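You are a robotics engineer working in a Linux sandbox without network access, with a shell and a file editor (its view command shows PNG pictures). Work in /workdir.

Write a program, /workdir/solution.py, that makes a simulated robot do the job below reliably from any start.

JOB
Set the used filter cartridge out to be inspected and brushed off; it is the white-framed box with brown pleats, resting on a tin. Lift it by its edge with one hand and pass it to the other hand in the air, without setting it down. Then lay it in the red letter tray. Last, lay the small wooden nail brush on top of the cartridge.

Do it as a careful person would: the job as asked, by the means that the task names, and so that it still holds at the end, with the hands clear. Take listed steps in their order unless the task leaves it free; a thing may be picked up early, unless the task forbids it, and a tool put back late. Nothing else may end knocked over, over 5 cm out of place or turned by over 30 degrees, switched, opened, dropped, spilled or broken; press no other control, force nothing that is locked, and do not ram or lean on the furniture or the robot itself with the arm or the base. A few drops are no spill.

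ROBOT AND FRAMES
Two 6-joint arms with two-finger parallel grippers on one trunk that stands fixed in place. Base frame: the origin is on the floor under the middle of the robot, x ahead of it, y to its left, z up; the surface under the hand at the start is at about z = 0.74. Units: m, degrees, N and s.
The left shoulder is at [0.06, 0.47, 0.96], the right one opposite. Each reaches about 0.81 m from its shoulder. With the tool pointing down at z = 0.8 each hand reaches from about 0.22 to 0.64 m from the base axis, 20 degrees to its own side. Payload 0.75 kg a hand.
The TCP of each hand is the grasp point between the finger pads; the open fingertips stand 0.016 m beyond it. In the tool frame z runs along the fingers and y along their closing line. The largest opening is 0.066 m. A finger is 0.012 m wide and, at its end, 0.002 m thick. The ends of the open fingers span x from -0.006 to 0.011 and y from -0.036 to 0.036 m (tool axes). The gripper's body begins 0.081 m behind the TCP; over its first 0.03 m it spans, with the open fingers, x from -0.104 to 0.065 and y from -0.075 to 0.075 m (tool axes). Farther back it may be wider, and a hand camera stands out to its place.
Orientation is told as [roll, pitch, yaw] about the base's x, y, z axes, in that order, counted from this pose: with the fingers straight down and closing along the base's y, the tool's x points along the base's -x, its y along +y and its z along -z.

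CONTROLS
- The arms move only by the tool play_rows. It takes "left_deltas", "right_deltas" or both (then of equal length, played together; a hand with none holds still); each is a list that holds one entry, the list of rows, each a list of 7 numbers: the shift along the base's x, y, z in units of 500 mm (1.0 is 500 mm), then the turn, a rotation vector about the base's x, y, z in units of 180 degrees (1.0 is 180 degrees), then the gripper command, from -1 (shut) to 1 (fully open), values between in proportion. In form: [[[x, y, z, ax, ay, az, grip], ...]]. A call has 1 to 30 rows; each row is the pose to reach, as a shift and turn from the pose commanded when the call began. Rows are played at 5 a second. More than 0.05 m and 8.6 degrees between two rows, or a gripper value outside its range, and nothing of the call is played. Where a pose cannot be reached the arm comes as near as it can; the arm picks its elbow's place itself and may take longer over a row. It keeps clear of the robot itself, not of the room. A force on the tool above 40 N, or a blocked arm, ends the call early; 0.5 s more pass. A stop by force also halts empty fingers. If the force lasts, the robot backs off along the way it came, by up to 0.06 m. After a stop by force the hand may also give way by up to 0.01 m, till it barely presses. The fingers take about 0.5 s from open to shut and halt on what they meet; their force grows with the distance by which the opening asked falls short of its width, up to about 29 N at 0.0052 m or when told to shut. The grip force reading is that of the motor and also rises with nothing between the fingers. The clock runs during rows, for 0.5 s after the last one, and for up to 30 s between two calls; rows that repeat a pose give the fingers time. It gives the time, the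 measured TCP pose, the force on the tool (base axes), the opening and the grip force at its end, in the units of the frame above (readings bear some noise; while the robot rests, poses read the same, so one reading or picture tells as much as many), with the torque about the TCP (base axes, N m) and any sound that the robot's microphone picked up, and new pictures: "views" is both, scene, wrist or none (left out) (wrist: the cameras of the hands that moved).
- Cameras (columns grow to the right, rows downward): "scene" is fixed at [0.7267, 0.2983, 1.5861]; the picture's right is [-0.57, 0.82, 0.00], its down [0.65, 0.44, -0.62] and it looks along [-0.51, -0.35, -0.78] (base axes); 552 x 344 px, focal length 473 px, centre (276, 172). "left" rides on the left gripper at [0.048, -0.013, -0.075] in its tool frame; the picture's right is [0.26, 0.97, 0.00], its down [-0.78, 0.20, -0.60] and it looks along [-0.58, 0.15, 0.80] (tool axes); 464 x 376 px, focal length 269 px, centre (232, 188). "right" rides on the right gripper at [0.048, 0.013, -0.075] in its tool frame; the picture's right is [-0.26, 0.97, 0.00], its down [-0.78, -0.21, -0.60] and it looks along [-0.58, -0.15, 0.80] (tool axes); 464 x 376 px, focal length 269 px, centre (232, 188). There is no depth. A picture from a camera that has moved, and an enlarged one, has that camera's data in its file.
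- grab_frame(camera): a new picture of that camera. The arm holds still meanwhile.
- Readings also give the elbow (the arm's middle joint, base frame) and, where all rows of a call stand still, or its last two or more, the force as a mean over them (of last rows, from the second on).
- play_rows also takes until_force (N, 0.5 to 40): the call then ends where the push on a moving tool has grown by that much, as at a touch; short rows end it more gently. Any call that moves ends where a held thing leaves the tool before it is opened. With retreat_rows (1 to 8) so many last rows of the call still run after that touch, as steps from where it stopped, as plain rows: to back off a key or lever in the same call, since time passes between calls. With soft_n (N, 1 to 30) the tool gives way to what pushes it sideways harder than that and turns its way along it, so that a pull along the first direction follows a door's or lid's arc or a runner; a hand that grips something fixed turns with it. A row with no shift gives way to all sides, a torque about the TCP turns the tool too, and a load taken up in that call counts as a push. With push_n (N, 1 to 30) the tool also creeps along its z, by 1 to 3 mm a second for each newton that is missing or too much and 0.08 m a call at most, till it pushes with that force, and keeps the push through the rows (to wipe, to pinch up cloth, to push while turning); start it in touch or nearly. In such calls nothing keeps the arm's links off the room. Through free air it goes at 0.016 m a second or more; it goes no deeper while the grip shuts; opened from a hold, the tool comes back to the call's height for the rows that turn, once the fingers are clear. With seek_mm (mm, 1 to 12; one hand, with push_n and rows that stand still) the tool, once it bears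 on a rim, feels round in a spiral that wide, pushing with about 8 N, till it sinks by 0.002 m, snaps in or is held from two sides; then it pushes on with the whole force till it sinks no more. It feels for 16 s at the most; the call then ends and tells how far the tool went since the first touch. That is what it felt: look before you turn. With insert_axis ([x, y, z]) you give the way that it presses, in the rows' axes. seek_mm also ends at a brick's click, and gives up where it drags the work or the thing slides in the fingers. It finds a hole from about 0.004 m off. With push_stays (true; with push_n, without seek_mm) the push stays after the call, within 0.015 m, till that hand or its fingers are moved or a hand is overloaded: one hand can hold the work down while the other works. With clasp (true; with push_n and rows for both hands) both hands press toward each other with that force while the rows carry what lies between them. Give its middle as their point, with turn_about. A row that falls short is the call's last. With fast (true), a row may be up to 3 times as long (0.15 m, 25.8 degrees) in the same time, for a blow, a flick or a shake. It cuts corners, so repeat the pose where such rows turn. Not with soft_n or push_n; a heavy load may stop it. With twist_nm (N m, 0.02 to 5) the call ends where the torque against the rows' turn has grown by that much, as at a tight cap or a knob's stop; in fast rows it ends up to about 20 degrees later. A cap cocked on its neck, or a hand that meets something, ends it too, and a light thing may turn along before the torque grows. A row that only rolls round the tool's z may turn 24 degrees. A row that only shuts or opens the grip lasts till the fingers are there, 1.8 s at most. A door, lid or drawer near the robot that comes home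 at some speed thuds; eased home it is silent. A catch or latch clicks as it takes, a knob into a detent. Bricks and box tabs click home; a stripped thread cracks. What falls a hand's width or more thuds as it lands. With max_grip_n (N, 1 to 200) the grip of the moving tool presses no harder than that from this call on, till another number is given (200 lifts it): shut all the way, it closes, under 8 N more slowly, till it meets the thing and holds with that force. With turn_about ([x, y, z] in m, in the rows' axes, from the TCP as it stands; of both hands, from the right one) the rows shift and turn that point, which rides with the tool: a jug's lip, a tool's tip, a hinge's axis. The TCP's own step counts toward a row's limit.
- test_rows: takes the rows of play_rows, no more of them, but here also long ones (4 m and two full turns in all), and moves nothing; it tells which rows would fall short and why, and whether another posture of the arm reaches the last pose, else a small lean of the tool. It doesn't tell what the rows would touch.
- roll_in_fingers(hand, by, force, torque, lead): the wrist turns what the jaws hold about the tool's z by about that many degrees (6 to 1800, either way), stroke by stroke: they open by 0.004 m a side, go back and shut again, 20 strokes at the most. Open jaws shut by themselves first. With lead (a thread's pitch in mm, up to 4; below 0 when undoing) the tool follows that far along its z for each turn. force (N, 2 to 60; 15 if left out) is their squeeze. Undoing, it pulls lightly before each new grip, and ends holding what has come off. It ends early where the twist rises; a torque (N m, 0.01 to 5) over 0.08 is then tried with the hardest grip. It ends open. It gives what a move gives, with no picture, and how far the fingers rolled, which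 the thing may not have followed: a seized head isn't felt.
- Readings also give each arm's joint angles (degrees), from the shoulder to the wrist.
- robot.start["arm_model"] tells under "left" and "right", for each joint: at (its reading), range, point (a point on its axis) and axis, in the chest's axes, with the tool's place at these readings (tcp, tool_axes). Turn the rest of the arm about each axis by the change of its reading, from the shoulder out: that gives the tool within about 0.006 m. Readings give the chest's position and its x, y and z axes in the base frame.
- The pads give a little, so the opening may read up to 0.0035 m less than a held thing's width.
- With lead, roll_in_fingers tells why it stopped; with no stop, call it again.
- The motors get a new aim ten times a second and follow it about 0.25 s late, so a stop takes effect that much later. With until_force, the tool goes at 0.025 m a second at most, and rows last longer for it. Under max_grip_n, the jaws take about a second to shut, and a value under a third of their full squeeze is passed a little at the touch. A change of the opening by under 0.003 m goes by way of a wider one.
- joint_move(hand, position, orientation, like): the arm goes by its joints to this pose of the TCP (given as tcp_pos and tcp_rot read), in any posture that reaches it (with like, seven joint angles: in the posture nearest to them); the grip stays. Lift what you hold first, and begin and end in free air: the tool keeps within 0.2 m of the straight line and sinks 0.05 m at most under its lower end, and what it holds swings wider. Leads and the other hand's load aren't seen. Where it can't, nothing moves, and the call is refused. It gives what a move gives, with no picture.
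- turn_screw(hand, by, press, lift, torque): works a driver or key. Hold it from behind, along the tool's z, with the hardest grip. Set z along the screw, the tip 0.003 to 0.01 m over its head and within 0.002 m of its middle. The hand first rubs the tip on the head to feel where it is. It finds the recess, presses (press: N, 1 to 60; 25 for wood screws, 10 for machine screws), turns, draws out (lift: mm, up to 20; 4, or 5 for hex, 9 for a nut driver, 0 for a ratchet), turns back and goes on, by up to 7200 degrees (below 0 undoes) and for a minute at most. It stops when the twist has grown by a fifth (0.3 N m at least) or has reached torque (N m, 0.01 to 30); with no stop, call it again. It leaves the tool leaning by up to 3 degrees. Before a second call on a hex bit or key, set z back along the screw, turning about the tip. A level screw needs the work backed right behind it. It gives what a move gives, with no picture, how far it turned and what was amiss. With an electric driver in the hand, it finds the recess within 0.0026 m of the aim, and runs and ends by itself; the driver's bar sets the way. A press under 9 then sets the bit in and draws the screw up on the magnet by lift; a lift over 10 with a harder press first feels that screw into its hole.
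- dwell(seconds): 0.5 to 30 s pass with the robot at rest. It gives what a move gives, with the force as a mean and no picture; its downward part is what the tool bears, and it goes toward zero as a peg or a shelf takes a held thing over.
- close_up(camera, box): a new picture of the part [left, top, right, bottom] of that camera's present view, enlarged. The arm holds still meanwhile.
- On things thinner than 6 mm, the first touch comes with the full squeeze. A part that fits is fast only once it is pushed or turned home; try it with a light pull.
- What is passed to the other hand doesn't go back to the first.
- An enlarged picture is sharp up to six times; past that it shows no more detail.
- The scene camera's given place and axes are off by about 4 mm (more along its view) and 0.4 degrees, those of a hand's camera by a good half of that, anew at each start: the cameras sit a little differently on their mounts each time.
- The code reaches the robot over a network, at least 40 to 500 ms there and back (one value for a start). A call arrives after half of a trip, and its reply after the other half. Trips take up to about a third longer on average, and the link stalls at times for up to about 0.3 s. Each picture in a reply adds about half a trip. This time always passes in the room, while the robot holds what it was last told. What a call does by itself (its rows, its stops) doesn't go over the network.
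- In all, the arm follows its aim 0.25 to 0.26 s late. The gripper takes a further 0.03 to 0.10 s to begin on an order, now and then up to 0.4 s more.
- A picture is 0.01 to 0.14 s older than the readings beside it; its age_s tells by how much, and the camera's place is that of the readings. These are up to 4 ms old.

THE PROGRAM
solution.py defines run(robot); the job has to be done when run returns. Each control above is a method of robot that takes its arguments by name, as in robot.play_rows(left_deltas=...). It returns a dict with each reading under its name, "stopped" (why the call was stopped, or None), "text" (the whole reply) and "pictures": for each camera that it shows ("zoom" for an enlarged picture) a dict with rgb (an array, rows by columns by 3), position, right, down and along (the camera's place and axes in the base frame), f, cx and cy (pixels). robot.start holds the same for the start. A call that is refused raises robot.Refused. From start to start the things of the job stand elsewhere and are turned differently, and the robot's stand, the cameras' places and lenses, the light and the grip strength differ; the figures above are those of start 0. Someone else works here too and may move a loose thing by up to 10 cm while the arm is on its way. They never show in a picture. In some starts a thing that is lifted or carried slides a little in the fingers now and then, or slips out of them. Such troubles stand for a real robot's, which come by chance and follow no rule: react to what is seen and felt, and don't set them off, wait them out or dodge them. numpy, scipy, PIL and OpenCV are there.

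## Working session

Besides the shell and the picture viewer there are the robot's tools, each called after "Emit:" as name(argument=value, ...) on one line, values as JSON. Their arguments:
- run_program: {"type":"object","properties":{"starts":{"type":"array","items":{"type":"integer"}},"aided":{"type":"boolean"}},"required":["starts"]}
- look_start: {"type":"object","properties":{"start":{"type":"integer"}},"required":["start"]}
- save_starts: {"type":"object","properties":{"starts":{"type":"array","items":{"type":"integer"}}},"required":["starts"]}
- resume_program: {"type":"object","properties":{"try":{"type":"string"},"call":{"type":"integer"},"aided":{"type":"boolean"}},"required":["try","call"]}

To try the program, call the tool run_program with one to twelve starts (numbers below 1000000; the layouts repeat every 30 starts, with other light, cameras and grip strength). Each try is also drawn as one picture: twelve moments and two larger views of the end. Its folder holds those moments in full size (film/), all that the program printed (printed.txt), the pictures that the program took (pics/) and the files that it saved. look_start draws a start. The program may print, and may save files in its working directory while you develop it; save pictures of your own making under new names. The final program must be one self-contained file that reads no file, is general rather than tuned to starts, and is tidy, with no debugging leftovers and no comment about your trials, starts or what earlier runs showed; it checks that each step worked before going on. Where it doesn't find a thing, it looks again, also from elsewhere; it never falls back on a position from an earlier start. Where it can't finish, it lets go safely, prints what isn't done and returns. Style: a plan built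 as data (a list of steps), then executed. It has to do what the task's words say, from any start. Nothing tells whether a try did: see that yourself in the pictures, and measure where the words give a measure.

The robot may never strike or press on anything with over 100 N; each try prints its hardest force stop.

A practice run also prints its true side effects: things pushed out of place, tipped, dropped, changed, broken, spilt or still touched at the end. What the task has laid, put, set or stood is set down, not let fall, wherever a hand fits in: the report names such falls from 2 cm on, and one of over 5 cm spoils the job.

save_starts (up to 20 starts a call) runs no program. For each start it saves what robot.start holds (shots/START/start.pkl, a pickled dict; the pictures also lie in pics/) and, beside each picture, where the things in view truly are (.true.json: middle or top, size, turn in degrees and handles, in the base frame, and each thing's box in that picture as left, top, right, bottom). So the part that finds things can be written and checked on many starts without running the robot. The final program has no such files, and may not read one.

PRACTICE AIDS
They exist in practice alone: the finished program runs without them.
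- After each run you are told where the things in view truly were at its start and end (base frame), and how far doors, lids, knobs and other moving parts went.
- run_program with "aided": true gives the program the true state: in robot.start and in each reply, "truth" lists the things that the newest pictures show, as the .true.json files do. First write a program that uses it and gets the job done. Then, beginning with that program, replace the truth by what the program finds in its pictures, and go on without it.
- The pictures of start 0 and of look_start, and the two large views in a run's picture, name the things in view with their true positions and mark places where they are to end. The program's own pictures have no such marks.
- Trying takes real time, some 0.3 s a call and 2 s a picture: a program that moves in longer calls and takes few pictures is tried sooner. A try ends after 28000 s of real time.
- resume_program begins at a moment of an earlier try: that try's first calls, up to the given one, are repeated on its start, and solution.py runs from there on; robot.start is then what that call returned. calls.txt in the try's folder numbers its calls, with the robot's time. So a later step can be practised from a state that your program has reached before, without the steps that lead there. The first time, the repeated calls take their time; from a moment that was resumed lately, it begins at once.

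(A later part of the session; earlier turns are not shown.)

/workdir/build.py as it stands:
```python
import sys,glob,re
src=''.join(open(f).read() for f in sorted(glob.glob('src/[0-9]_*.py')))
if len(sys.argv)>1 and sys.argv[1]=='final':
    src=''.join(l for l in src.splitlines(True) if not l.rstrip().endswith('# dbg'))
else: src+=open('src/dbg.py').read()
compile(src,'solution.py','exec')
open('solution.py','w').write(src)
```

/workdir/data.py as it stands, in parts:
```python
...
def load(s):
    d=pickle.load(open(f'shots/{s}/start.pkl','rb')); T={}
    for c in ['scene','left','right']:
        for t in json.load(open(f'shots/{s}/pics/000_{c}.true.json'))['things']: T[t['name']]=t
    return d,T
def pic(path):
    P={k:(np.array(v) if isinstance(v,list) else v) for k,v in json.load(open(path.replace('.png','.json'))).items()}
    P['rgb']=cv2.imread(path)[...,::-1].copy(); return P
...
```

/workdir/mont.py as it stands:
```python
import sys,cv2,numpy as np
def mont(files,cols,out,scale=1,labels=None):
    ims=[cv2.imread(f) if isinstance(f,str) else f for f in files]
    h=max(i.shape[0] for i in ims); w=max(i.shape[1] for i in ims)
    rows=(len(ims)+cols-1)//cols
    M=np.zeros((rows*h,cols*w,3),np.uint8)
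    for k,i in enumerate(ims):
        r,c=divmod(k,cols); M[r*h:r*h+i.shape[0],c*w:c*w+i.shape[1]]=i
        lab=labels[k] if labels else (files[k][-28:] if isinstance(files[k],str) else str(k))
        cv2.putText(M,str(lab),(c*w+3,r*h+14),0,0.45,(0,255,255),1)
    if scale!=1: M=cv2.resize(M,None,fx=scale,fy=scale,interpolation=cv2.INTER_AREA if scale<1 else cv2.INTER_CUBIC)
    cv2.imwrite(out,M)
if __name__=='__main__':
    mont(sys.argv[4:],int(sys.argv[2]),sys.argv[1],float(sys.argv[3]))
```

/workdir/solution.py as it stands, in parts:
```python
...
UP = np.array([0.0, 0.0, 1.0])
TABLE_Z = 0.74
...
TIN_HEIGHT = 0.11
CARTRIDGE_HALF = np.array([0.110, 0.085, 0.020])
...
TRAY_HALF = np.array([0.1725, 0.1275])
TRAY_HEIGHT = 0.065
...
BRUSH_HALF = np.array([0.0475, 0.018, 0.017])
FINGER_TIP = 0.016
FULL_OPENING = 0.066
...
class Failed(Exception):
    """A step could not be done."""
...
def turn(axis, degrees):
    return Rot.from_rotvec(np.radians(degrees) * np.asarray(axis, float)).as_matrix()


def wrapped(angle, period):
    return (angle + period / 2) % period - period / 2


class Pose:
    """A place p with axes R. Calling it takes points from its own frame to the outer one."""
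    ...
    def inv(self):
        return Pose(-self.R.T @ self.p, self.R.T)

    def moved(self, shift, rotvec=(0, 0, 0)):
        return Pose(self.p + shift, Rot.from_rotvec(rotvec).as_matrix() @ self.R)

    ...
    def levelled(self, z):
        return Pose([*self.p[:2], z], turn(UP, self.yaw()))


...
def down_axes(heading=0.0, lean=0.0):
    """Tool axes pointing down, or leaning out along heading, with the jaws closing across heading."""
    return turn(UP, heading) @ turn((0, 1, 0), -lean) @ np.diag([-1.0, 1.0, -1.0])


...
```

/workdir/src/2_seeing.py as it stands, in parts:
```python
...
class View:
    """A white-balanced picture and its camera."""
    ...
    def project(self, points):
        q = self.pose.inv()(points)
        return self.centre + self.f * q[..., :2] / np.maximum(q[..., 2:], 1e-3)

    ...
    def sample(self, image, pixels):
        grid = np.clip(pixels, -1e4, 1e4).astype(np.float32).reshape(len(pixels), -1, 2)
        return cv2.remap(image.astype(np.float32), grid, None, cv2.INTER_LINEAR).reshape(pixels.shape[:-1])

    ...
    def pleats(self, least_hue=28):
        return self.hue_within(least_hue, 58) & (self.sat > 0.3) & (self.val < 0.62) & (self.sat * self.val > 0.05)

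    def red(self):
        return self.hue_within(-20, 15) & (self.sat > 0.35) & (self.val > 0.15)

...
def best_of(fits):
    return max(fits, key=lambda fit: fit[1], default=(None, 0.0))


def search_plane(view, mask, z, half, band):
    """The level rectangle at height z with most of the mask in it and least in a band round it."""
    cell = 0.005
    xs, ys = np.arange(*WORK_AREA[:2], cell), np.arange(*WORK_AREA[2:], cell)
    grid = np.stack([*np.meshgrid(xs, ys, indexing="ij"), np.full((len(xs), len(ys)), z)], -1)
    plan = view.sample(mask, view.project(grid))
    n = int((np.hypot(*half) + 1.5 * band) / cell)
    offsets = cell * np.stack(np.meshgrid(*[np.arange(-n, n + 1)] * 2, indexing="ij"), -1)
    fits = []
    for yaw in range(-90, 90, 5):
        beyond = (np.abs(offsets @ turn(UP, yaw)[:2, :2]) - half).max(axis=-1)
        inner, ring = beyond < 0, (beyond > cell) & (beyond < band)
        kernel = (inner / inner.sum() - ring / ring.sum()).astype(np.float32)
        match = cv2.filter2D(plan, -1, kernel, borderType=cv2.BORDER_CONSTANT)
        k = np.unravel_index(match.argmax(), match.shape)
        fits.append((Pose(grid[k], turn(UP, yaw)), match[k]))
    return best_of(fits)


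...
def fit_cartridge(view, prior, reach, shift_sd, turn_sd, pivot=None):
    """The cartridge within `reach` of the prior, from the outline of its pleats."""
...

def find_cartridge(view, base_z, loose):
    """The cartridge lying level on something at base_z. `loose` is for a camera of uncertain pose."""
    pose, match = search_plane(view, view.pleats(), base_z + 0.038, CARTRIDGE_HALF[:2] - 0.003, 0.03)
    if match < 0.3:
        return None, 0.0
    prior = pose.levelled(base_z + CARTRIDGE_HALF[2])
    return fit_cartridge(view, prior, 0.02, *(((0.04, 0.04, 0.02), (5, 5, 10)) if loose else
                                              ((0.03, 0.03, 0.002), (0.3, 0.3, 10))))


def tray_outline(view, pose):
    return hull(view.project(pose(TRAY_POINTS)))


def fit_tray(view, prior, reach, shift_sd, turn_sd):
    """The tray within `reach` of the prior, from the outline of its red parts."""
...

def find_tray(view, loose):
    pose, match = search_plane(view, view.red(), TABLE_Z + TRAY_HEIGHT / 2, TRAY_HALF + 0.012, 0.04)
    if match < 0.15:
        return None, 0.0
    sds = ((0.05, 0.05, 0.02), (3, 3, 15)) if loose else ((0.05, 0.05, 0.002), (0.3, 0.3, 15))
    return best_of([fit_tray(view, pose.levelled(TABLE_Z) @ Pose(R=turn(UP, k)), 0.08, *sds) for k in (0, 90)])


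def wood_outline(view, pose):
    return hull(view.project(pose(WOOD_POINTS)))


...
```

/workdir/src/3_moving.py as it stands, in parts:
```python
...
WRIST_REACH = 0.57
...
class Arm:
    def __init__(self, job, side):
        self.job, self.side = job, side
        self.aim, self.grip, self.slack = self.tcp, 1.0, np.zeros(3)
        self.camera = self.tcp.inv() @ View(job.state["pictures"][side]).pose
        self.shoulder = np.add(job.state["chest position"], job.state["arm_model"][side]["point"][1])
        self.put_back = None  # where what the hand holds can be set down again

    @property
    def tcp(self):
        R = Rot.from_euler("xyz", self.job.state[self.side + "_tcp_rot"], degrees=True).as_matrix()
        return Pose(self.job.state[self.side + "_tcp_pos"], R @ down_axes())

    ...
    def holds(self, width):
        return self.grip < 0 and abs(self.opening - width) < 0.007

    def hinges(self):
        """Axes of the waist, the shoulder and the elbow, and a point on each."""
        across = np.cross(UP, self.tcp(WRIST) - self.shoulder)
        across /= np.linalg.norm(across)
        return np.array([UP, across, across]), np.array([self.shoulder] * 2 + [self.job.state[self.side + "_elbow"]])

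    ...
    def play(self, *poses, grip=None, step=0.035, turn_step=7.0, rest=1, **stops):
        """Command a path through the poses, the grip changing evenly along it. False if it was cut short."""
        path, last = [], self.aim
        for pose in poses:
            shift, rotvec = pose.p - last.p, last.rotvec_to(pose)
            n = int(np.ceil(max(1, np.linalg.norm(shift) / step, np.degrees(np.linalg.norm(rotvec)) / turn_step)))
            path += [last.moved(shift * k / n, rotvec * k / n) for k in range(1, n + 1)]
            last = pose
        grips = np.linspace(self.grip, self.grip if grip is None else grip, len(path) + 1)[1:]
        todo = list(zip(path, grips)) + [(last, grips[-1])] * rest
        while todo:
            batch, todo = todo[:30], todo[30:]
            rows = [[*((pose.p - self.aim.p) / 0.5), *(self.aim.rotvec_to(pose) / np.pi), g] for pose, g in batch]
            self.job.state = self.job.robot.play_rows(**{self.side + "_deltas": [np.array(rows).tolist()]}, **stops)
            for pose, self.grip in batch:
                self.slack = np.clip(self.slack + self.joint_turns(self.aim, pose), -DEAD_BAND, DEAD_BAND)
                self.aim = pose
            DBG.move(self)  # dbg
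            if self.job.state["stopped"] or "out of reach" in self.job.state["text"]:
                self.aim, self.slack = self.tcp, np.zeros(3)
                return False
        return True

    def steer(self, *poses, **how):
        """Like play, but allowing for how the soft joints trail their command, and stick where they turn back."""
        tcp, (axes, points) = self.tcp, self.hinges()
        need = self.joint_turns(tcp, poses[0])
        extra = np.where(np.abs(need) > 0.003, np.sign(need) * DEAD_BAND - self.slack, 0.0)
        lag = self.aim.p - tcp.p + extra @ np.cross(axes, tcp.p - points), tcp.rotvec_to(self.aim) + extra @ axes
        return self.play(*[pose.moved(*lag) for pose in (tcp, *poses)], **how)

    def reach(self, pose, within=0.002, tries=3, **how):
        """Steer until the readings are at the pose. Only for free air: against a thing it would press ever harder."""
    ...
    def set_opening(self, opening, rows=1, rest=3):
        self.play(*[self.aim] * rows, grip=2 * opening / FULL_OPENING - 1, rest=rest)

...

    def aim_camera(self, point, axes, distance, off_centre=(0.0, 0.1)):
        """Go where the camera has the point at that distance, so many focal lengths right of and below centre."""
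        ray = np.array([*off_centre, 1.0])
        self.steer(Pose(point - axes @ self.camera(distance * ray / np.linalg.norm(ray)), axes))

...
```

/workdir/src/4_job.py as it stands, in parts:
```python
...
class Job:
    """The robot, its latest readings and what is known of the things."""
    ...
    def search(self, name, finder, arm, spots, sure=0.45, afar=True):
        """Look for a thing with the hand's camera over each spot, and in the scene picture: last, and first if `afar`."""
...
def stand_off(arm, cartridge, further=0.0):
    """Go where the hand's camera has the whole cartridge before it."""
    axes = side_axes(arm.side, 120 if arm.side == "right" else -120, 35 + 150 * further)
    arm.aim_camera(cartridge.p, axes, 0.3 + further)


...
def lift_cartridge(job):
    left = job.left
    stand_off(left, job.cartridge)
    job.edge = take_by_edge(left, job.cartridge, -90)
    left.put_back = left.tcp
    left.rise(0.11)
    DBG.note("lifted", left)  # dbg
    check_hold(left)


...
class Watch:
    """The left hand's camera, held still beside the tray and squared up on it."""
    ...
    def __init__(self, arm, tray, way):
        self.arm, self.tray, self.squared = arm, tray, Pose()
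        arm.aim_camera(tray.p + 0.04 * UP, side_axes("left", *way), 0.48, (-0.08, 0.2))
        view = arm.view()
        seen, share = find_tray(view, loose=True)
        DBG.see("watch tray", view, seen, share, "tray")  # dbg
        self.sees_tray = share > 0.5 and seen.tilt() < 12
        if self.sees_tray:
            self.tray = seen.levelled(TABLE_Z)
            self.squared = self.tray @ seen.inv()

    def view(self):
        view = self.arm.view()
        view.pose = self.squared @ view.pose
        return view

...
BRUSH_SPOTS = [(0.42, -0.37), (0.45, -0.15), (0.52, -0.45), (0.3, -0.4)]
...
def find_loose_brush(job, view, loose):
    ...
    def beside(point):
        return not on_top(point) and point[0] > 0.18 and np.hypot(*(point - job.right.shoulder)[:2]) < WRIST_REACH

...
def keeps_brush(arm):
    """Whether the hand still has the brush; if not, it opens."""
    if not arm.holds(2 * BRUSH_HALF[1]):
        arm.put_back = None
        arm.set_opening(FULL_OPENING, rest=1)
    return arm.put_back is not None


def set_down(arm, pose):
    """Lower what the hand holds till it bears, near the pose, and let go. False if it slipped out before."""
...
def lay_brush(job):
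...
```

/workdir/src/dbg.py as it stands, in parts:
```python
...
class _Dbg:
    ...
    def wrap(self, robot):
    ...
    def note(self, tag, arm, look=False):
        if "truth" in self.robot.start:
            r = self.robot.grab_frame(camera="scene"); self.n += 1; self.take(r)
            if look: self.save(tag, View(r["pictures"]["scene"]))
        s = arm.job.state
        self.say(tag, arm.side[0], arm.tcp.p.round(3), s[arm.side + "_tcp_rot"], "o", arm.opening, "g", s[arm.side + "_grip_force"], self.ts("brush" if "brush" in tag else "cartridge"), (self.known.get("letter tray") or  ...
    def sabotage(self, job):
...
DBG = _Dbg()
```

```bash
cd /workdir && cp -r src src_v1 && grep -h "TEXT" runs/01[34]*/printed.txt runs/01[34]*/log.txt 2>/dev/null | grep -v "as much as was asked\|out of reach" | cut -c1-300 | head -5; sed -n 1,45p src/4_job.py; sed -n '/^def take_brush/,$p' src/4_job.py; grep -n "dbg" src/3_moving.py src/2_seeing.py
```

```text
 82  98.5 TEXT right ['stopped in row 1 (right hand): the held thing left the tool; the commanded pose is now the measured one']
 99 119.3 TEXT right ['stops so far: 1, the hardest at 47 N', 'stopped in row 1 (right hand): the force on the tool passed its limit at 47 N (the readings are from after the stop); the commanded pose is now the measured one']
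100 121.3 TEXT right ['stops so far: 1, the hardest at 47 N']
103 124.7 TEXT right ['stops so far: 1, the hardest at 47 N']
104 126.3 TEXT right ['stops so far: 1, the hardest at 47 N']


# ---------------------------------------------------------------- finding the things

class Job:
    """The robot, its latest readings and what is known of the things."""

    def __init__(self, robot):
        self.robot, self.state = robot, robot.start
        self.left, self.right = Arm(self, "left"), Arm(self, "right")
        self.cartridge = self.tray = self.edge = self.watch = self.lane = self.surveyed = None

    def picture(self, camera):
        return self.robot.grab_frame(camera=camera)["pictures"][camera]

    def search(self, name, finder, arm, spots, sure=0.45, afar=True):
        """Look for a thing with the hand's camera over each spot, and in the scene picture: last, and first if `afar`."""
        fits = []
        for spot in [None] * afar + spots + [None]:
            if spot:
                arm.aim_camera(np.array([*spot, 0.8]), down_axes(), 0.42)
            view = arm.view() if spot else View(self.picture("scene"))
            fits.append(finder(view, loose=bool(spot)))
            DBG.see("find " + name, view, *fits[-1], name)  # dbg
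            if fits[-1][1] > sure:
                break
        pose, share = best_of(fits)
        if share < 0.4:
            raise Failed("the %s was not found" % name)
        return pose


def locate_tray(job):
    job.tray = job.search("tray", find_tray, job.right, [(0.47, -0.15), (0.5, 0.0), (0.47, -0.3)]).levelled(TABLE_Z)


def locate_cartridge(job):
    base = TABLE_Z + TIN_HEIGHT
    pose = job.search("cartridge", partial(find_cartridge, base_z=base), job.left, [(0.45, 0.15), (0.5, 0.32), (0.45, 0)])
    job.cartridge = pose.levelled(base + CARTRIDGE_HALF[2])


# ---------------------------------------------------------------- taking and passing the cartridge

def check_hold(arm):
def take_brush(job, lean, afar):
    """Pick the brush up from above, looking at it again at each height. False if that did not work."""
    right = job.right
    brush = job.search("brush", partial(find_loose_brush, job), right, BRUSH_SPOTS, 0.6, afar)
    base = brush.p[2] - BRUSH_HALF[2]
    heading = wrapped(brush.yaw() - 10, 180) + 10

    def grasp(back):
        axes = down_axes(heading + wrapped(brush.yaw() - heading, 180), lean)
        return Pose(brush.p + BRUSH_GRIP * UP, axes) @ Pose([0, 0, -back])

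    right.steer(grasp(0.09).moved(0.06 * UP))
    for height in (0.09, 0.045, 0.0):
        if not height:
            right.set_opening(0.054, rest=1)
        right.reach(grasp(height), within=0.003, tries=2 if height else 1, step=0.015)
        view = right.view()
        seen, share = find_brush(view, base, True, lambda point: np.hypot(*(point - brush.p)[:2]) < 0.06)
        DBG.see("brush %.2f" % height, view, seen, share, "brush", right)  # dbg
        if share < 0.3 or (not height and abs(brush.inv()(seen.p)[1]) > 0.014):
            break
        # The wood of a brush on its back lies lower, but the fingertips must stay off what it lies on.
        brush = seen.levelled(max(seen.p[2], base + BRUSH_HALF[2] - 0.006))
    else:
        right.set_opening(0)
        if right.holds(2 * BRUSH_HALF[1]):
            right.put_back = right.tcp
        else:
            right.set_opening(0.054)
    right.rise(max(0.03, TABLE_Z + TRAY_HEIGHT + 0.065 - right.tcp.p[2]))
    DBG.note("brush up", right)  # dbg
    DBG.sabotage(job)  # dbg
    return keeps_brush(right)


def keeps_brush(arm):
    """Whether the hand still has the brush; if not, it opens."""
    if not arm.holds(2 * BRUSH_HALF[1]):
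        arm.put_back = None
        arm.set_opening(FULL_OPENING, rest=1)
    return arm.put_back is not None


def set_down(arm, pose):
    """Lower what the hand holds till it bears, near the pose, and let go. False if it slipped out before."""
    arm.reach(pose.moved(0.02 * UP), within=0.004, tries=2, step=0.015)
    held = arm.opening > 0.02
    if held:
        arm.steer(pose.moved(-0.012 * UP), step=0.004, until_force=9)
    DBG.note("brush down", arm)  # dbg
    arm.set_opening(FULL_OPENING, rows=3, rest=1)
    arm.put_back = None
    arm.draw_back(0.09)
    return held


def lay_brush(job):
    right, watch = job.right, job.watch
    laid = False
    for attempt in range(8):
        cartridge, brush = read_survey(job)
        if laid and brush and over(cartridge, brush.p, 0.025):
            return
        heading, lean = right.axes_over(cartridge.p)
        spot = cartridge.p + (CARTRIDGE_HALF[2] + BRUSH_HALF[2] + BRUSH_GRIP) * UP
        spot -= turn(UP, heading)[:, 0] * min(0.002 * lean, 0.035)
        heading, lean = right.axes_over(spot)
        laid = False
        if not take_brush(job, lean, afar=attempt % 2 == 0):
            continue
        view = watch.view()
        tray = watch.tray_now(view)
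        DBG.see("still", view, tray, view.tray_share, "tray")  # dbg
        if tray and np.linalg.norm(tray.p - watch.tray.p) > 0.015:
            moved, watch.tray = tray @ watch.tray.inv(), tray
            spot, job.cartridge = moved(spot), moved @ job.cartridge
        pose = Pose(spot, down_axes(heading, lean))
        right.steer(pose.moved(0.06 * UP), step=0.025)
        laid = keeps_brush(right) and set_down(right, pose)
    raise Failed("the brush could not be laid on the cartridge")


# ---------------------------------------------------------------- the plan

def clear_hands(job):
    """Set down whatever is still held, and raise both hands clear of the work."""
    for arm, side in ((job.right, -1), (job.left, 1)):
        if arm.put_back and arm.opening > 0.02:
            arm.steer(arm.put_back.moved(0.1 * UP), step=0.02)
            set_down(arm, arm.put_back)
        if arm.tcp.p[2] < 1.0:
            arm.rise(1.02 - arm.tcp.p[2])
        arm.steer(Pose([0.3, side * 0.27, 1.06], arm.tcp.R))


Step = namedtuple("Step", "name action")

PLAN = [
    Step("find the tray", locate_tray),
    Step("find the cartridge", locate_cartridge),
    Step("lift the cartridge by its edge with the left hand", lift_cartridge),
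    Step("pass the cartridge to the right hand", pass_cartridge),
    Step("stand the cartridge on its far edge in the tray", stand_in_tray),
    Step("ease its near edge down", ease_down),
    Step("check that it lies in the tray", check_in_tray),
    Step("lay the brush on the cartridge", lay_brush),
]


def run(robot):
    robot = DBG.wrap(robot)  # dbg
    job = Job(robot)
    for k, step in enumerate(PLAN):
        try:
            step.action(job)
        except (Failed, robot.Refused) as reason:
            print("Stopped: %s. Not done: %s." % (reason, "; ".join(rest.name for rest in PLAN[k:])))
            break
    else:
        print("Done.")
    clear_hands(job)
src/3_moving.py:58:            DBG.move(self)  # dbg
src/2_seeing.py:27:        self.picture, self.marks = picture, []  # dbg
src/2_seeing.py:135:    view.marks.append((points, polygon))  # dbg
src/2_seeing.py:351:    view.merit = 1.0  # dbg
src/2_seeing.py:356:    view.merit, view.lines = merit, lines  # dbg
```

```bash
cd /workdir && python3 - <<'E'
import re
def sub(path, old, new):
    s = open(path).read()
    assert s.count(old) == 1, (path, old[:50], s.count(old))
    open(path, 'w').write(s.replace(old, new))

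P='src/2_seeing.py'
sub(P, '''def search_plane(view, mask, z, half, band):
    """The level rectangle at height z with most of the mask in it and least in a band round it."""
''', '''def search_plane(view, mask, z, half, band, where, least):
    """Up to three level rectangles at height z with much of the mask in them and little in a band round them."""
''')
sub(P, '''    fits = []
    for yaw in range(-90, 90, 5):
''', '''    yaws, matches = range(-90, 90, 5), []
    for yaw in yaws:
''')
sub(P, '''        match = cv2.filter2D(plan, -1, kernel, borderType=cv2.BORDER_CONSTANT)
        k = np.unravel_index(match.argmax(), match.shape)
        fits.append((Pose(grid[k], turn(UP, yaw)), match[k]))
    return best_of(fits)
''', '''        matches.append(cv2.filter2D(plan, -1, kernel, borderType=cv2.BORDER_CONSTANT))
    match, poses = np.max(matches, axis=0) * where(grid), []
    while len(poses) < 3 and match.max() > least:
        k = np.unravel_index(match.argmax(), match.shape)
        poses.append(Pose(grid[k], turn(UP, yaws[np.argmax(matches, axis=0)[k]])))
        match[np.linalg.norm(grid - grid[k], axis=-1) < 2 * half[1]] = 0
    return poses
''')
s=open(P).read()
a=s.index('def find_cartridge'); b=s.index('def tray_outline')
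s=s[:a]+'''def find_cartridge(view, base_z, loose, where):
    """The cartridge lying level on something at base_z, at a place that `where` allows.

    `loose` is for a camera of uncertain pose.
    """
    sds = ((0.04, 0.04, 0.02), (5, 5, 10)) if loose else ((0.03, 0.03, 0.002), (0.3, 0.3, 10))
    poses = search_plane(view, view.pleats(), base_z + 0.038, CARTRIDGE_HALF[:2] - 0.003, 0.03, where, 0.3)
    return best_of([fit_cartridge(view, pose.levelled(base_z + CARTRIDGE_HALF[2]), 0.02, *sds) for pose in poses])


'''+s[b:]
a=s.index('def find_tray'); b=s.index('def wood_outline')
s=s[:a]+'''def find_tray(view, loose, where):
    sds = ((0.05, 0.05, 0.02), (3, 3, 15)) if loose else ((0.05, 0.05, 0.002), (0.3, 0.3, 15))
    poses = search_plane(view, view.red(), TABLE_Z + TRAY_HEIGHT / 2, TRAY_HALF + 0.012, 0.04, where, 0.15)
    return best_of([fit_tray(view, pose.levelled(TABLE_Z) @ Pose(R=turn(UP, k)), 0.08, *sds)
                    for pose in poses for k in (0, 90)])


'''+s[b:]
open(P,'w').write(s)

P='src/3_moving.py'
sub(P, '''        self.put_back = None  # where what the hand holds can be set down again
''', '''        self.home = np.array([0.3, 0.27 if side == "left" else -0.27, 1.06])
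        self.put_back = None  # where what the hand holds can be set down again
        self.knocked = False
''')
sub(P, '''    def hinges(self):''', '''    def near(self, points, distance=0.75):
        """Which of the points are within that distance of the shoulder, seen from above."""
        return np.linalg.norm((points - self.shoulder)[..., :2], axis=-1) < distance

    def hinges(self):''')
sub(P, '''            if self.job.state["stopped"] or "out of reach" in self.job.state["text"]:
                self.aim, self.slack = self.tcp, np.zeros(3)
                return False
''', '''            stopped = self.job.state["stopped"] or ""
            again, self.knocked = self.knocked, "passed its limit" in stopped or "blocked" in stopped
            if stopped or "out of reach" in self.job.state["text"]:
                self.aim, self.slack = self.tcp, np.zeros(3)
                if self.knocked and again:
                    raise Failed("something is in the way of the %s hand" % self.side)
                return False
''')
sub(P, '''    def aim_camera(''', '''    def park(self):
        """Raise the hand and take it to its own side, out of the other's way."""
        if self.tcp.p[2] < 0.98:
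            self.rise(1.02 - self.tcp.p[2])
        if np.linalg.norm(self.tcp.p - self.home) > 0.04:
            self.steer(Pose(self.home, self.tcp.R))

    def aim_camera(''')

P='src/4_job.py'
sub(P, '''    def search(self, name, finder, arm, spots, sure=0.45, afar=True):
        """Look for a thing with the hand's camera over each spot, and in the scene picture: last, and first if `afar`."""
        fits = []
        for spot in [None] * afar + spots + [None]:
            if spot:
''', '''    def search(self, name, finder, arm, spots, afar=True, other=None):
        """Look for a thing with the hand's camera over each spot, and in the scene picture: last, and first if `afar`.

        The `other` arm makes way for the hand.
        """
        fits = []
        for spot in [None] * afar + spots + [None]:
            if spot and other:
                other.park()
            if spot:
''')
sub(P, "            if fits[-1][1] > sure:", "            if fits[-1][1] > 0.6:")
sub(P, '''    job.tray = job.search("tray", find_tray, job.right, [(0.47, -0.15), (0.5, 0.0), (0.47, -0.3)]).levelled(TABLE_Z)


def locate_cartridge(job):
    base = TABLE_Z + TIN_HEIGHT
    pose = job.search("cartridge", partial(find_cartridge, base_z=base), job.left, [(0.45, 0.15), (0.5, 0.32), (0.45, 0)])
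    job.cartridge = pose.levelled(base + CARTRIDGE_HALF[2])
''', '''    finder = partial(find_tray, where=partial(job.right.near, distance=0.85))
    pose = job.search("tray", finder, job.right, [(0.47, -0.15), (0.5, 0.0), (0.47, -0.3)], other=job.left)
    job.tray = pose.levelled(TABLE_Z)


def locate_cartridge(job, afar=True):
    base = TABLE_Z + TIN_HEIGHT
    finder = partial(find_cartridge, base_z=base, where=job.left.near)
    pose = job.search("cartridge", finder, job.left, [(0.45, 0.15), (0.5, 0.32), (0.45, 0.0)], afar, job.right)
    job.cartridge = pose.levelled(base + CARTRIDGE_HALF[2])


def look_again(job):
    """Find the cartridge afresh, with the left hand's own camera first."""
    if job.left.put_back:
        raise Failed("the cartridge slipped out of the left hand")
    job.left.park()
    locate_cartridge(job, afar=False)
''')
sub(P, '''    left = job.left
    stand_off(left, job.cartridge)
''', '''    left = job.left
    job.right.park()
    stand_off(left, job.cartridge)
''')
sub(P, "        seen, share = find_tray(view, loose=True)", "        seen, share = find_tray(view, True, partial(arm.job.right.near, distance=0.85))")
sub(P, "point[0] > 0.18 and np.hypot(*(point - job.right.shoulder)[:2]) < WRIST_REACH", "point[0] > 0.18 and job.right.near(point, WRIST_REACH)")
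sub(P, "right, BRUSH_SPOTS, 0.6, afar)", "right, BRUSH_SPOTS, afar)")
sub(P, '''def take_brush(job, lean, afar):''', '''def way_from_wall(view, brush):
    """The way out from the tray's wall if the brush lies too close beside it for a finger, else None."""
    walled = [view.sample(view.red(), view.project(brush([(x, side * 0.04, -BRUSH_HALF[2]) for x in (-0.03, -0.02, -0.01, 0, 0.01, 0.02, 0.03)]))).mean() > 0.3
              for side in (-1, 1)]
    return None if walled[0] == walled[1] else brush.R[:, 1] * (1 if walled[0] else -1)


def drag_clear(arm, brush, way):
    """Draw the brush a little along the table under the shut fingertips."""
    heading = wrapped(np.degrees(np.arctan2(way[1], way[0])), 180)
    touch = Pose([*brush.p[:2], TABLE_Z + 2 * BRUSH_HALF[2] + FINGER_TIP], down_axes(heading))
    arm.reach(touch.moved(0.06 * UP), within=0.004, tries=2, step=0.02, grip=-1)
    arm.steer(touch.moved(-0.008 * UP), step=0.012)
    DBG.note("brush pressed", arm, True)  # dbg
    arm.play(arm.aim.moved(0.045 * way), step=0.008)
    DBG.note("brush dragged", arm, True)  # dbg


def lift_brush(job):
    """Raise the brush above the tray's wall, on a slope that takes it in from the table's edge."""
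    right = job.right
    here = job.tray.inv()(right.tcp.p)
    gap = job.tray.R[:, :2] @ (np.clip(here[:2], -TRAY_HALF, TRAY_HALF) - here[:2])
    inwards = gap * max(0.0, 1 - 0.09 / max(np.linalg.norm(gap), 1e-6))
    rise = max(0.03, TABLE_Z + TRAY_HEIGHT + 0.06 - right.tcp.p[2])
    right.steer(right.tcp.moved(0.015 * UP), right.tcp.moved(inwards + rise * UP), step=0.02)


def take_brush(job, lean, afar):''')
sub(P, '''        brush = seen.levelled(max(seen.p[2], base + BRUSH_HALF[2] - 0.006))
    else:
        right.set_opening(0)
        if right.holds(2 * BRUSH_HALF[1]):
            right.put_back = right.tcp
        else:
            right.set_opening(0.054)
    right.rise(max(0.03, TABLE_Z + TRAY_HEIGHT + 0.065 - right.tcp.p[2]))
    DBG.note("brush up", right)  # dbg
    DBG.sabotage(job)  # dbg
    return keeps_brush(right)
''', '''        brush = seen.levelled(max(seen.p[2], base + BRUSH_HALF[2] - 0.006))
        way = way_from_wall(view, brush) if height > 0.05 and base < TABLE_Z + 0.01 else None
        if way is not None:
            drag_clear(right, brush, way)
            break
    else:
        right.set_opening(0)
        if right.holds(2 * BRUSH_HALF[1]):
            right.put_back = right.tcp
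            return True
        right.set_opening(0.054)
    right.rise(max(0.03, TABLE_Z + TRAY_HEIGHT + 0.065 - right.tcp.p[2]))
    right.set_opening(FULL_OPENING, rest=1)
    return False
''')
sub(P, '''    """Pick the brush up from above, looking at it again at each height. False if that did not work."""''',
       '''    """Grip the brush from above, looking at it again at each height. False if that did not work."""''')
sub(P, '''            spot, job.cartridge = moved(spot), moved @ job.cartridge
        pose = Pose(spot, down_axes(heading, lean))
        right.steer(pose.moved(0.06 * UP), step=0.025)
        laid = keeps_brush(right) and set_down(right, pose)
''', '''            spot, job.cartridge, job.tray = moved(spot), moved @ job.cartridge, tray
        lift_brush(job)
        DBG.note("brush up", right)  # dbg
        DBG.sabotage(job)  # dbg
        pose = Pose(spot, down_axes(heading, lean))
        if keeps_brush(right):
            right.steer(pose.moved(0.06 * UP), step=0.025)
            laid = keeps_brush(right) and set_down(right, pose)
''')
s=open(P).read()
a=s.index('def clear_hands')
s=s[:a]+'''def clear_hand(arm):
    """Set down whatever is still held, and raise the hand clear of the work."""
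    if arm.put_back and arm.opening > 0.02:
        arm.steer(arm.put_back.moved(0.1 * UP), step=0.02)
        set_down(arm, arm.put_back)
    arm.park()


# A step that fails is tried once more if it has a remedy.
Step = namedtuple("Step", "name action remedy", defaults=[None])

PLAN = [
    Step("find the tray", locate_tray),
    Step("find the cartridge", locate_cartridge),
    Step("lift the cartridge by its edge with the left hand", lift_cartridge, look_again),
    Step("pass the cartridge to the right hand", pass_cartridge),
    Step("stand the cartridge on its far edge in the tray", stand_in_tray),
    Step("ease its near edge down", ease_down),
    Step("check that it lies in the tray", check_in_tray),
    Step("lay the brush on the cartridge", lay_brush),
]


def carry_out(step, job):
    try:
        step.action(job)
    except Failed:
        if not step.remedy:
            raise
        step.remedy(job)
        step.action(job)


def run(robot):
    robot = DBG.wrap(robot)  # dbg
    job = Job(robot)
    for k, step in enumerate(PLAN):
        try:
            carry_out(step, job)
        except (Failed, robot.Refused) as reason:
            print("Stopped: %s. Not done: %s." % (reason, "; ".join(rest.name for rest in PLAN[k:])))
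            break
    else:
        print("Done.")
    for arm in (job.right, job.left):
        try:
            clear_hand(arm)
        except (Failed, robot.Refused) as reason:
            print("The %s hand is not clear: %s." % (arm.side, reason))
'''
open(P,'w').write(s)
E
python3 build.py final && cat > t20.py <<'E'
from data import *
import time, os, sys
exec(open('solution.py').read())
near=lambda y,d: (lambda p: np.linalg.norm((p-np.array([0.06,y,0]))[...,:2],axis=-1)<d)
S=[]
for s in sorted(map(int,os.listdir('shots'))):
    d,T=load(s); V=View(d['pictures']['scene']); t0=time.time()
    c,q=find_cartridge(V,.85,False,near(.47,.75)); t,r=find_tray(V,False,near(-.47,.85))
    C=T['used filter cassette']['centre']; R=T['letter tray']['centre']
    ec=np.linalg.norm((c.p-C)[:2]) if c else 9; et=np.linalg.norm((t.p-R)[:2]) if t else 9
    S.append((q,r,ec,et,time.time()-t0))
    if q<0.5 or r<0.5 or ec>0.025 or et>0.025: print(s,s%30,'cart %.2f e%.3f tray %.2f e%.3f'%(q,ec,r,et))
print(len(S), np.percentile(S,[0,5,25,50,100],axis=0).round(3), (np.array(S)[:,:2]<=0.6).mean(axis=0))
V=View(pic('runs/030_start58/pics/002_scene.png')); c,q=find_cartridge(V,.85,False,near(.47,.75)); print(c.p,q)
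c,q=find_cartridge(V,.85,False,near(.47,5)); print(c.p,q)
E
python3 t20.py
```

```text
38 8 cart 0.54 e0.011 tray 0.33 e0.015
51 21 cart 0.39 e0.072 tray 0.84 e0.001
65 5 cart 0.85 e0.003 tray 0.48 e0.008
69 9 cart 0.73 e0.006 tray 0.48 e0.010
72 12 cart 0.95 e0.006 tray 0.42 e0.005
150 0 cart 0.17 e0.023 tray 0.84 e0.006
328 28 cart 0.41 e0.049 tray 0.47 e0.006
100 [[0.172 0.332 0.001 0.    0.846]
 [0.557 0.523 0.002 0.002 0.856]
 [0.72  0.674 0.005 0.005 0.901]
 [0.846 0.764 0.007 0.007 0.957]
 [0.983 0.998 0.072 0.02  1.189]] [0.15 0.11]
[0.5241 0.3029 0.8698] 0.8010689158149664
[0.5241 0.3029 0.8698] 0.8010689158149664
```

```bash
cd /workdir && python3 - <<'E'
def sub(path, old, new):
    s = open(path).read()
    assert s.count(old) == 1, (path, old[:50], s.count(old))
    open(path, 'w').write(s.replace(old, new))
P='src/4_job.py'
sub(P, "fits[-1][1] > 0.6:", "fits[-1][1] > 0.55:")
s=open(P).read()
a=s.index('def way_from_wall'); b=s.index('def drag_clear')
s=s[:a]+'''def gap_to(tray, point):
    """The level shift from the point to the nearest place within the tray's outline."""
    here = tray.inv()(point)[:2]
    return tray.R[:, :2] @ (np.clip(here, -TRAY_HALF, TRAY_HALF) - here)


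def way_from_wall(view, brush, tray):
    """The way out from the tray's wall if the brush lies too close beside it for a finger, else None."""
    outwards = np.sign(brush.R[:, 1] @ (brush.p - tray.p))
    strips = [[(x, side * 0.04, -BRUSH_HALF[2]) for x in np.linspace(-0.03, 0.03, 13)] for side in (-outwards, outwards)]
    inner, outer = view.sample(view.red(), view.project(brush(strips))).mean(axis=1) > 0.3
    beside = np.linalg.norm(gap_to(tray, brush.p)) < 0.06
    return outwards * brush.R[:, 1] if beside and inner and not outer else None


'''+s[b:]
open(P,'w').write(s)
sub(P, '''    here = job.tray.inv()(right.tcp.p)
    gap = job.tray.R[:, :2] @ (np.clip(here[:2], -TRAY_HALF, TRAY_HALF) - here[:2])
''', '''    gap = gap_to(job.tray, right.tcp.p)
''')
sub(P, "way_from_wall(view, brush) if", "way_from_wall(view, brush, job.tray) if")
E
cat > harness.py <<'E'

# ---- harness
def run(robot):
    st = dict(robot.start)
    st["pictures"] = {c: robot.grab_frame(camera=c)["pictures"][c] for c in ("left", "right", "scene")}
    st["arm_model"] = {s: {"point": [None, (0.06, y, 0.0)]} for s, y in (("left", 0.47), ("right", -0.47))}
    robot.start.update(st)
    robot = DBG.wrap(robot)
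    job = Job(robot)
    job.right.grip = -1.0 if job.right.opening < 0.02 else 1.0
    job.right.set_opening(FULL_OPENING)
    job.tray = Pose([0.46, -0.15, 0.74]); job.cartridge = Pose([0.457, -0.115, 0.764])
    job.watch = Watch(job.left, job.tray, Watch.WAYS[0]); job.tray = job.watch.tray
    lay_brush(job)
    print("Done")
    clear_hand(job.right)
E
python3 build.py && cat harness.py >> solution.py
```

```text
(no output)
```

Emit:
resume_program(try="018_start44", call=68, aided=true)

```text
start 44: the program ran to its end; ended at 158 s after 46 calls; force stops 0; side effects: none; picture: runs/035_start44/film.png
truly, at the start (base frame, m): used filter cassette middle [0.42, 0.15, 0.87], turned -90.0 degrees; offcut tray top [0.46, -0.15, 0.744], turned -90.0 degrees; nail brush middle [0.432, -0.39, 0.757], turned -170.0 degrees; letter tray middle [0.46, -0.15, 0.772], turned -90.0 degrees; metal card middle [0.619, 0.041, 0.743], turned -90.0 degrees
truly, at the end (base frame, m): used filter cassette middle [0.457, -0.115, 0.764], turned -90.0 degrees; offcut tray top [0.46, -0.149, 0.744], turned -90.0 degrees; nail brush middle [0.457, -0.121, 0.802], turned -135.0 degrees; lid middle [0.421, 0.148, 0.828], turned -90.0 degrees; key ring tin middle [0.421, 0.148, 0.78], turned -90.0 degrees; letter tray middle [0.46, -0.149, 0.772], turned -90.0 degrees; grey spacer middle [0.588, 0.084, 0.748], turned -90.0 degrees; metal card middle [0.619, 0.041, 0.743], turned -90.0 degrees; metal card middle [0.618, 0.04, 0.74], turned -90.0 degrees; grey spacer middle [0.647, 0.083, 0.748], turned -90.0 degrees
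truly, parts that move: amber laser shield slides from 0 (shut) to 165 (open) mm: 165 at the start, 165 to 165 on the way, 165 at the end
Done
```

```bash
cd /workdir && cut -c1-200 runs/035_start44/log.txt; python3 mont.py m.png 4 0.8 $(ls runs/035_start44/d*.jpg | sed -n 3,14p)
```

```text
  3 100.4 watch tray p [ 0.474 -0.152  0.757] yaw 3 tilt 3 share 0.86 err [14. -3. 17.] 
  5 103.7 survey p [ 0.47  -0.118  0.759] yaw -4 tilt 2 share 0.81 err [13. -3. -5.] 
  5 103.7 on top none | brus [0.412, -0.298, 0.758] y175.0 t81 z[0.737, 0.778]
  5 103.7 levelled [ 0.4601 -0.1164  0.753 ]
  6 103.7 find brush p [ 0.42  -0.281  0.757] yaw 174 tilt 0 share 0.41 err [ 8. 17. -1.] 
  8 106.4 find brush p [ 0.413 -0.301  0.757] yaw 170 tilt 0 share 0.80 err [ 1. -3. -1.] 
 11 111.2 brush 0.09 p [ 0.404 -0.291  0.775] yaw 172 tilt 90 share 0.65 err [-8.  7. 17.] in tool [12.  7. 83.]
 13 117.6 FORCE right [0.9, 1.7, 25.4]
 14 117.6 brush pressed r [ 0.406 -0.289  0.791] [-0.4, -0.3, 82.3] o 0.0 g 25.7 | brus [0.413, -0.297, 0.757] y175.0 t78 z[0.736, 0.778] [0.46, -0.149, 0.772]
 15 119.8 FORCE right [13.0, 11.7, 17.2]
 16 119.8 brush dragged r [ 0.405 -0.325  0.792] [-1.3, -1.1, 82.7] o 0.0 g 25.5 | brus [0.412, -0.328, 0.758] y175.0 t91 z[0.74, 0.776] [0.46, -0.149, 0.772]
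 20 125.6 survey p [ 0.471 -0.117  0.759] yaw -4 tilt 3 share 0.86 err [14. -2. -5.] 
 20 125.6 on top none | brus [0.405, -0.336, 0.758] y175.0 t90 z[0.74, 0.776]
 20 125.6 levelled [ 0.4605 -0.1171  0.7517]
 22 128.2 find brush p [ 0.407 -0.339  0.757] yaw 173 tilt 0 share 0.90 err [ 2. -3. -1.] 
 25 133.1 brush 0.09 p [ 0.408 -0.335  0.761] yaw 172 tilt 95 share 0.79 err [3. 1. 3.] in tool [ 1.  6. 99.]
 27 135.2 brush 0.04 p [ 0.406 -0.335  0.76 ] yaw 172 tilt 96 share 0.82 err [1. 1. 2.] in tool [ 0. -1. 57.]
 30 138.6 brush 0.00 p [ 0.405 -0.335  0.761] yaw 171 tilt 92 share 0.72 err [0. 1. 3.] in tool [ 3. -1. 11.]
 32 140.7 still p [ 0.474 -0.151  0.74 ] yaw 3 tilt 0 share 0.82 err [14. -2.  0.] 
 34 142.9 brush up r [ 0.404 -0.335  0.86 ] [-0.4, 0.7, -7.7] o 0.0329 g 32.9 | brus [0.401, -0.336, 0.847] y175.0 t90 z[0.828, 0.865] [0.46, -0.149, 0.772]
 35 145.9 FORCE right [-19.6, -17.9, -2.0]
 37 149.1 TEXT right ["stopped in row 5 (right hand): the force on the tool changed by as much as was asked; the commanded pose now lies on the row's line, as far along as the tool got"]
 38 149.1 brush down r [ 0.459 -0.116  0.815] [-0.1, 0.2, 41.9] o 0.0329 g 33.0 | brus [0.457, -0.121, 0.802] y-135.0 t91 z[0.784, 0.82] [0.46, -0.149, 0.772]
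 42 155.3 survey p [ 0.47  -0.117  0.759] yaw -4 tilt 2 share 0.82 err [13. -2. -5.] 
 42 155.3 on top p [ 0.461 -0.121  0.792] yaw 43 tilt 90 share 0.93 err [  4.   0. -10.] 
 42 155.3 levelled [ 0.46   -0.1156  0.7528]
```

View /workdir/m.png

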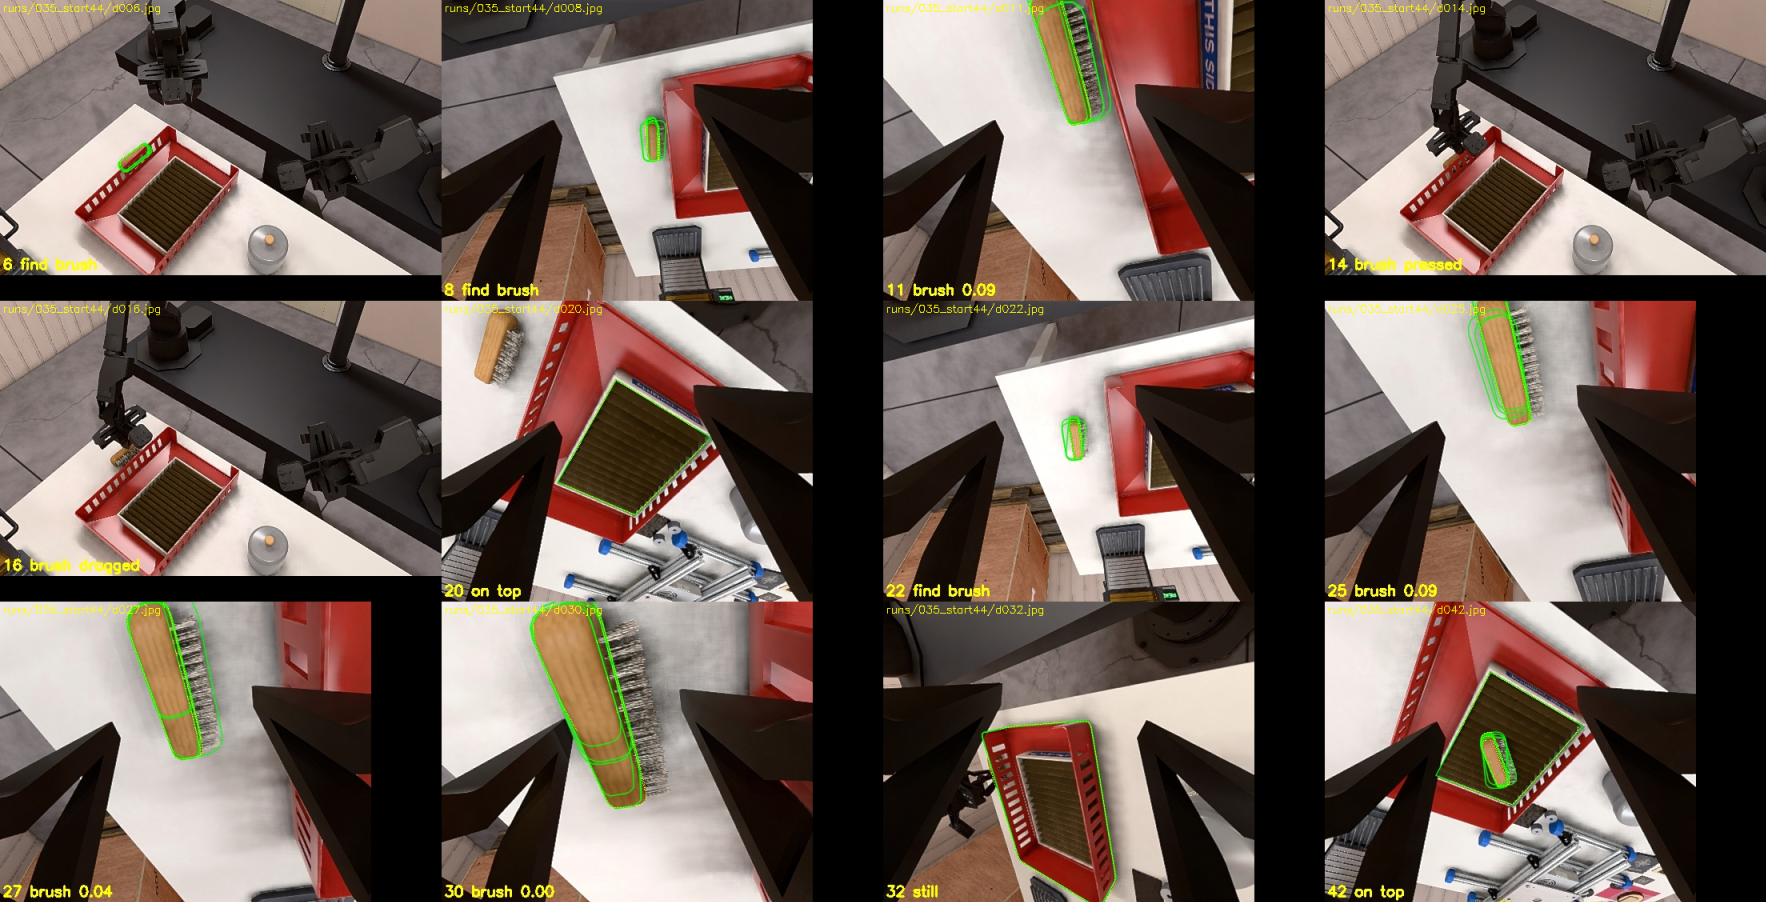

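```bash
cd /workdir && sed -i 's/arm.steer(touch.moved(-0.008 \* UP), step=0.012)/arm.steer(touch.moved(-0.006 * UP), step=0.012)/' src/4_job.py && python3 build.py && cat >> solution.py <<'E'

_search = Job.search
def _s(self, name, finder, arm, spots, afar=True, other=None):
    T = self.robot.start["pictures"]["scene"]["position"]; wrong = int(abs(T[0]) * 1e4) % 3 == 0
    if name == "brush": return _search(self, name, finder, arm, spots, afar, other)
    if wrong and name == "cartridge" and afar:
        print("wrong first guess"); return _search(self, name, finder, arm, spots, afar, other).moved([-0.05, 0.3, 0])
    return _search(self, name, lambda view, loose: finder(view, loose=loose) if loose else (None, 0.0), arm, spots, afar, other)
Job.search = _s
E
```

```text
(no output)
```

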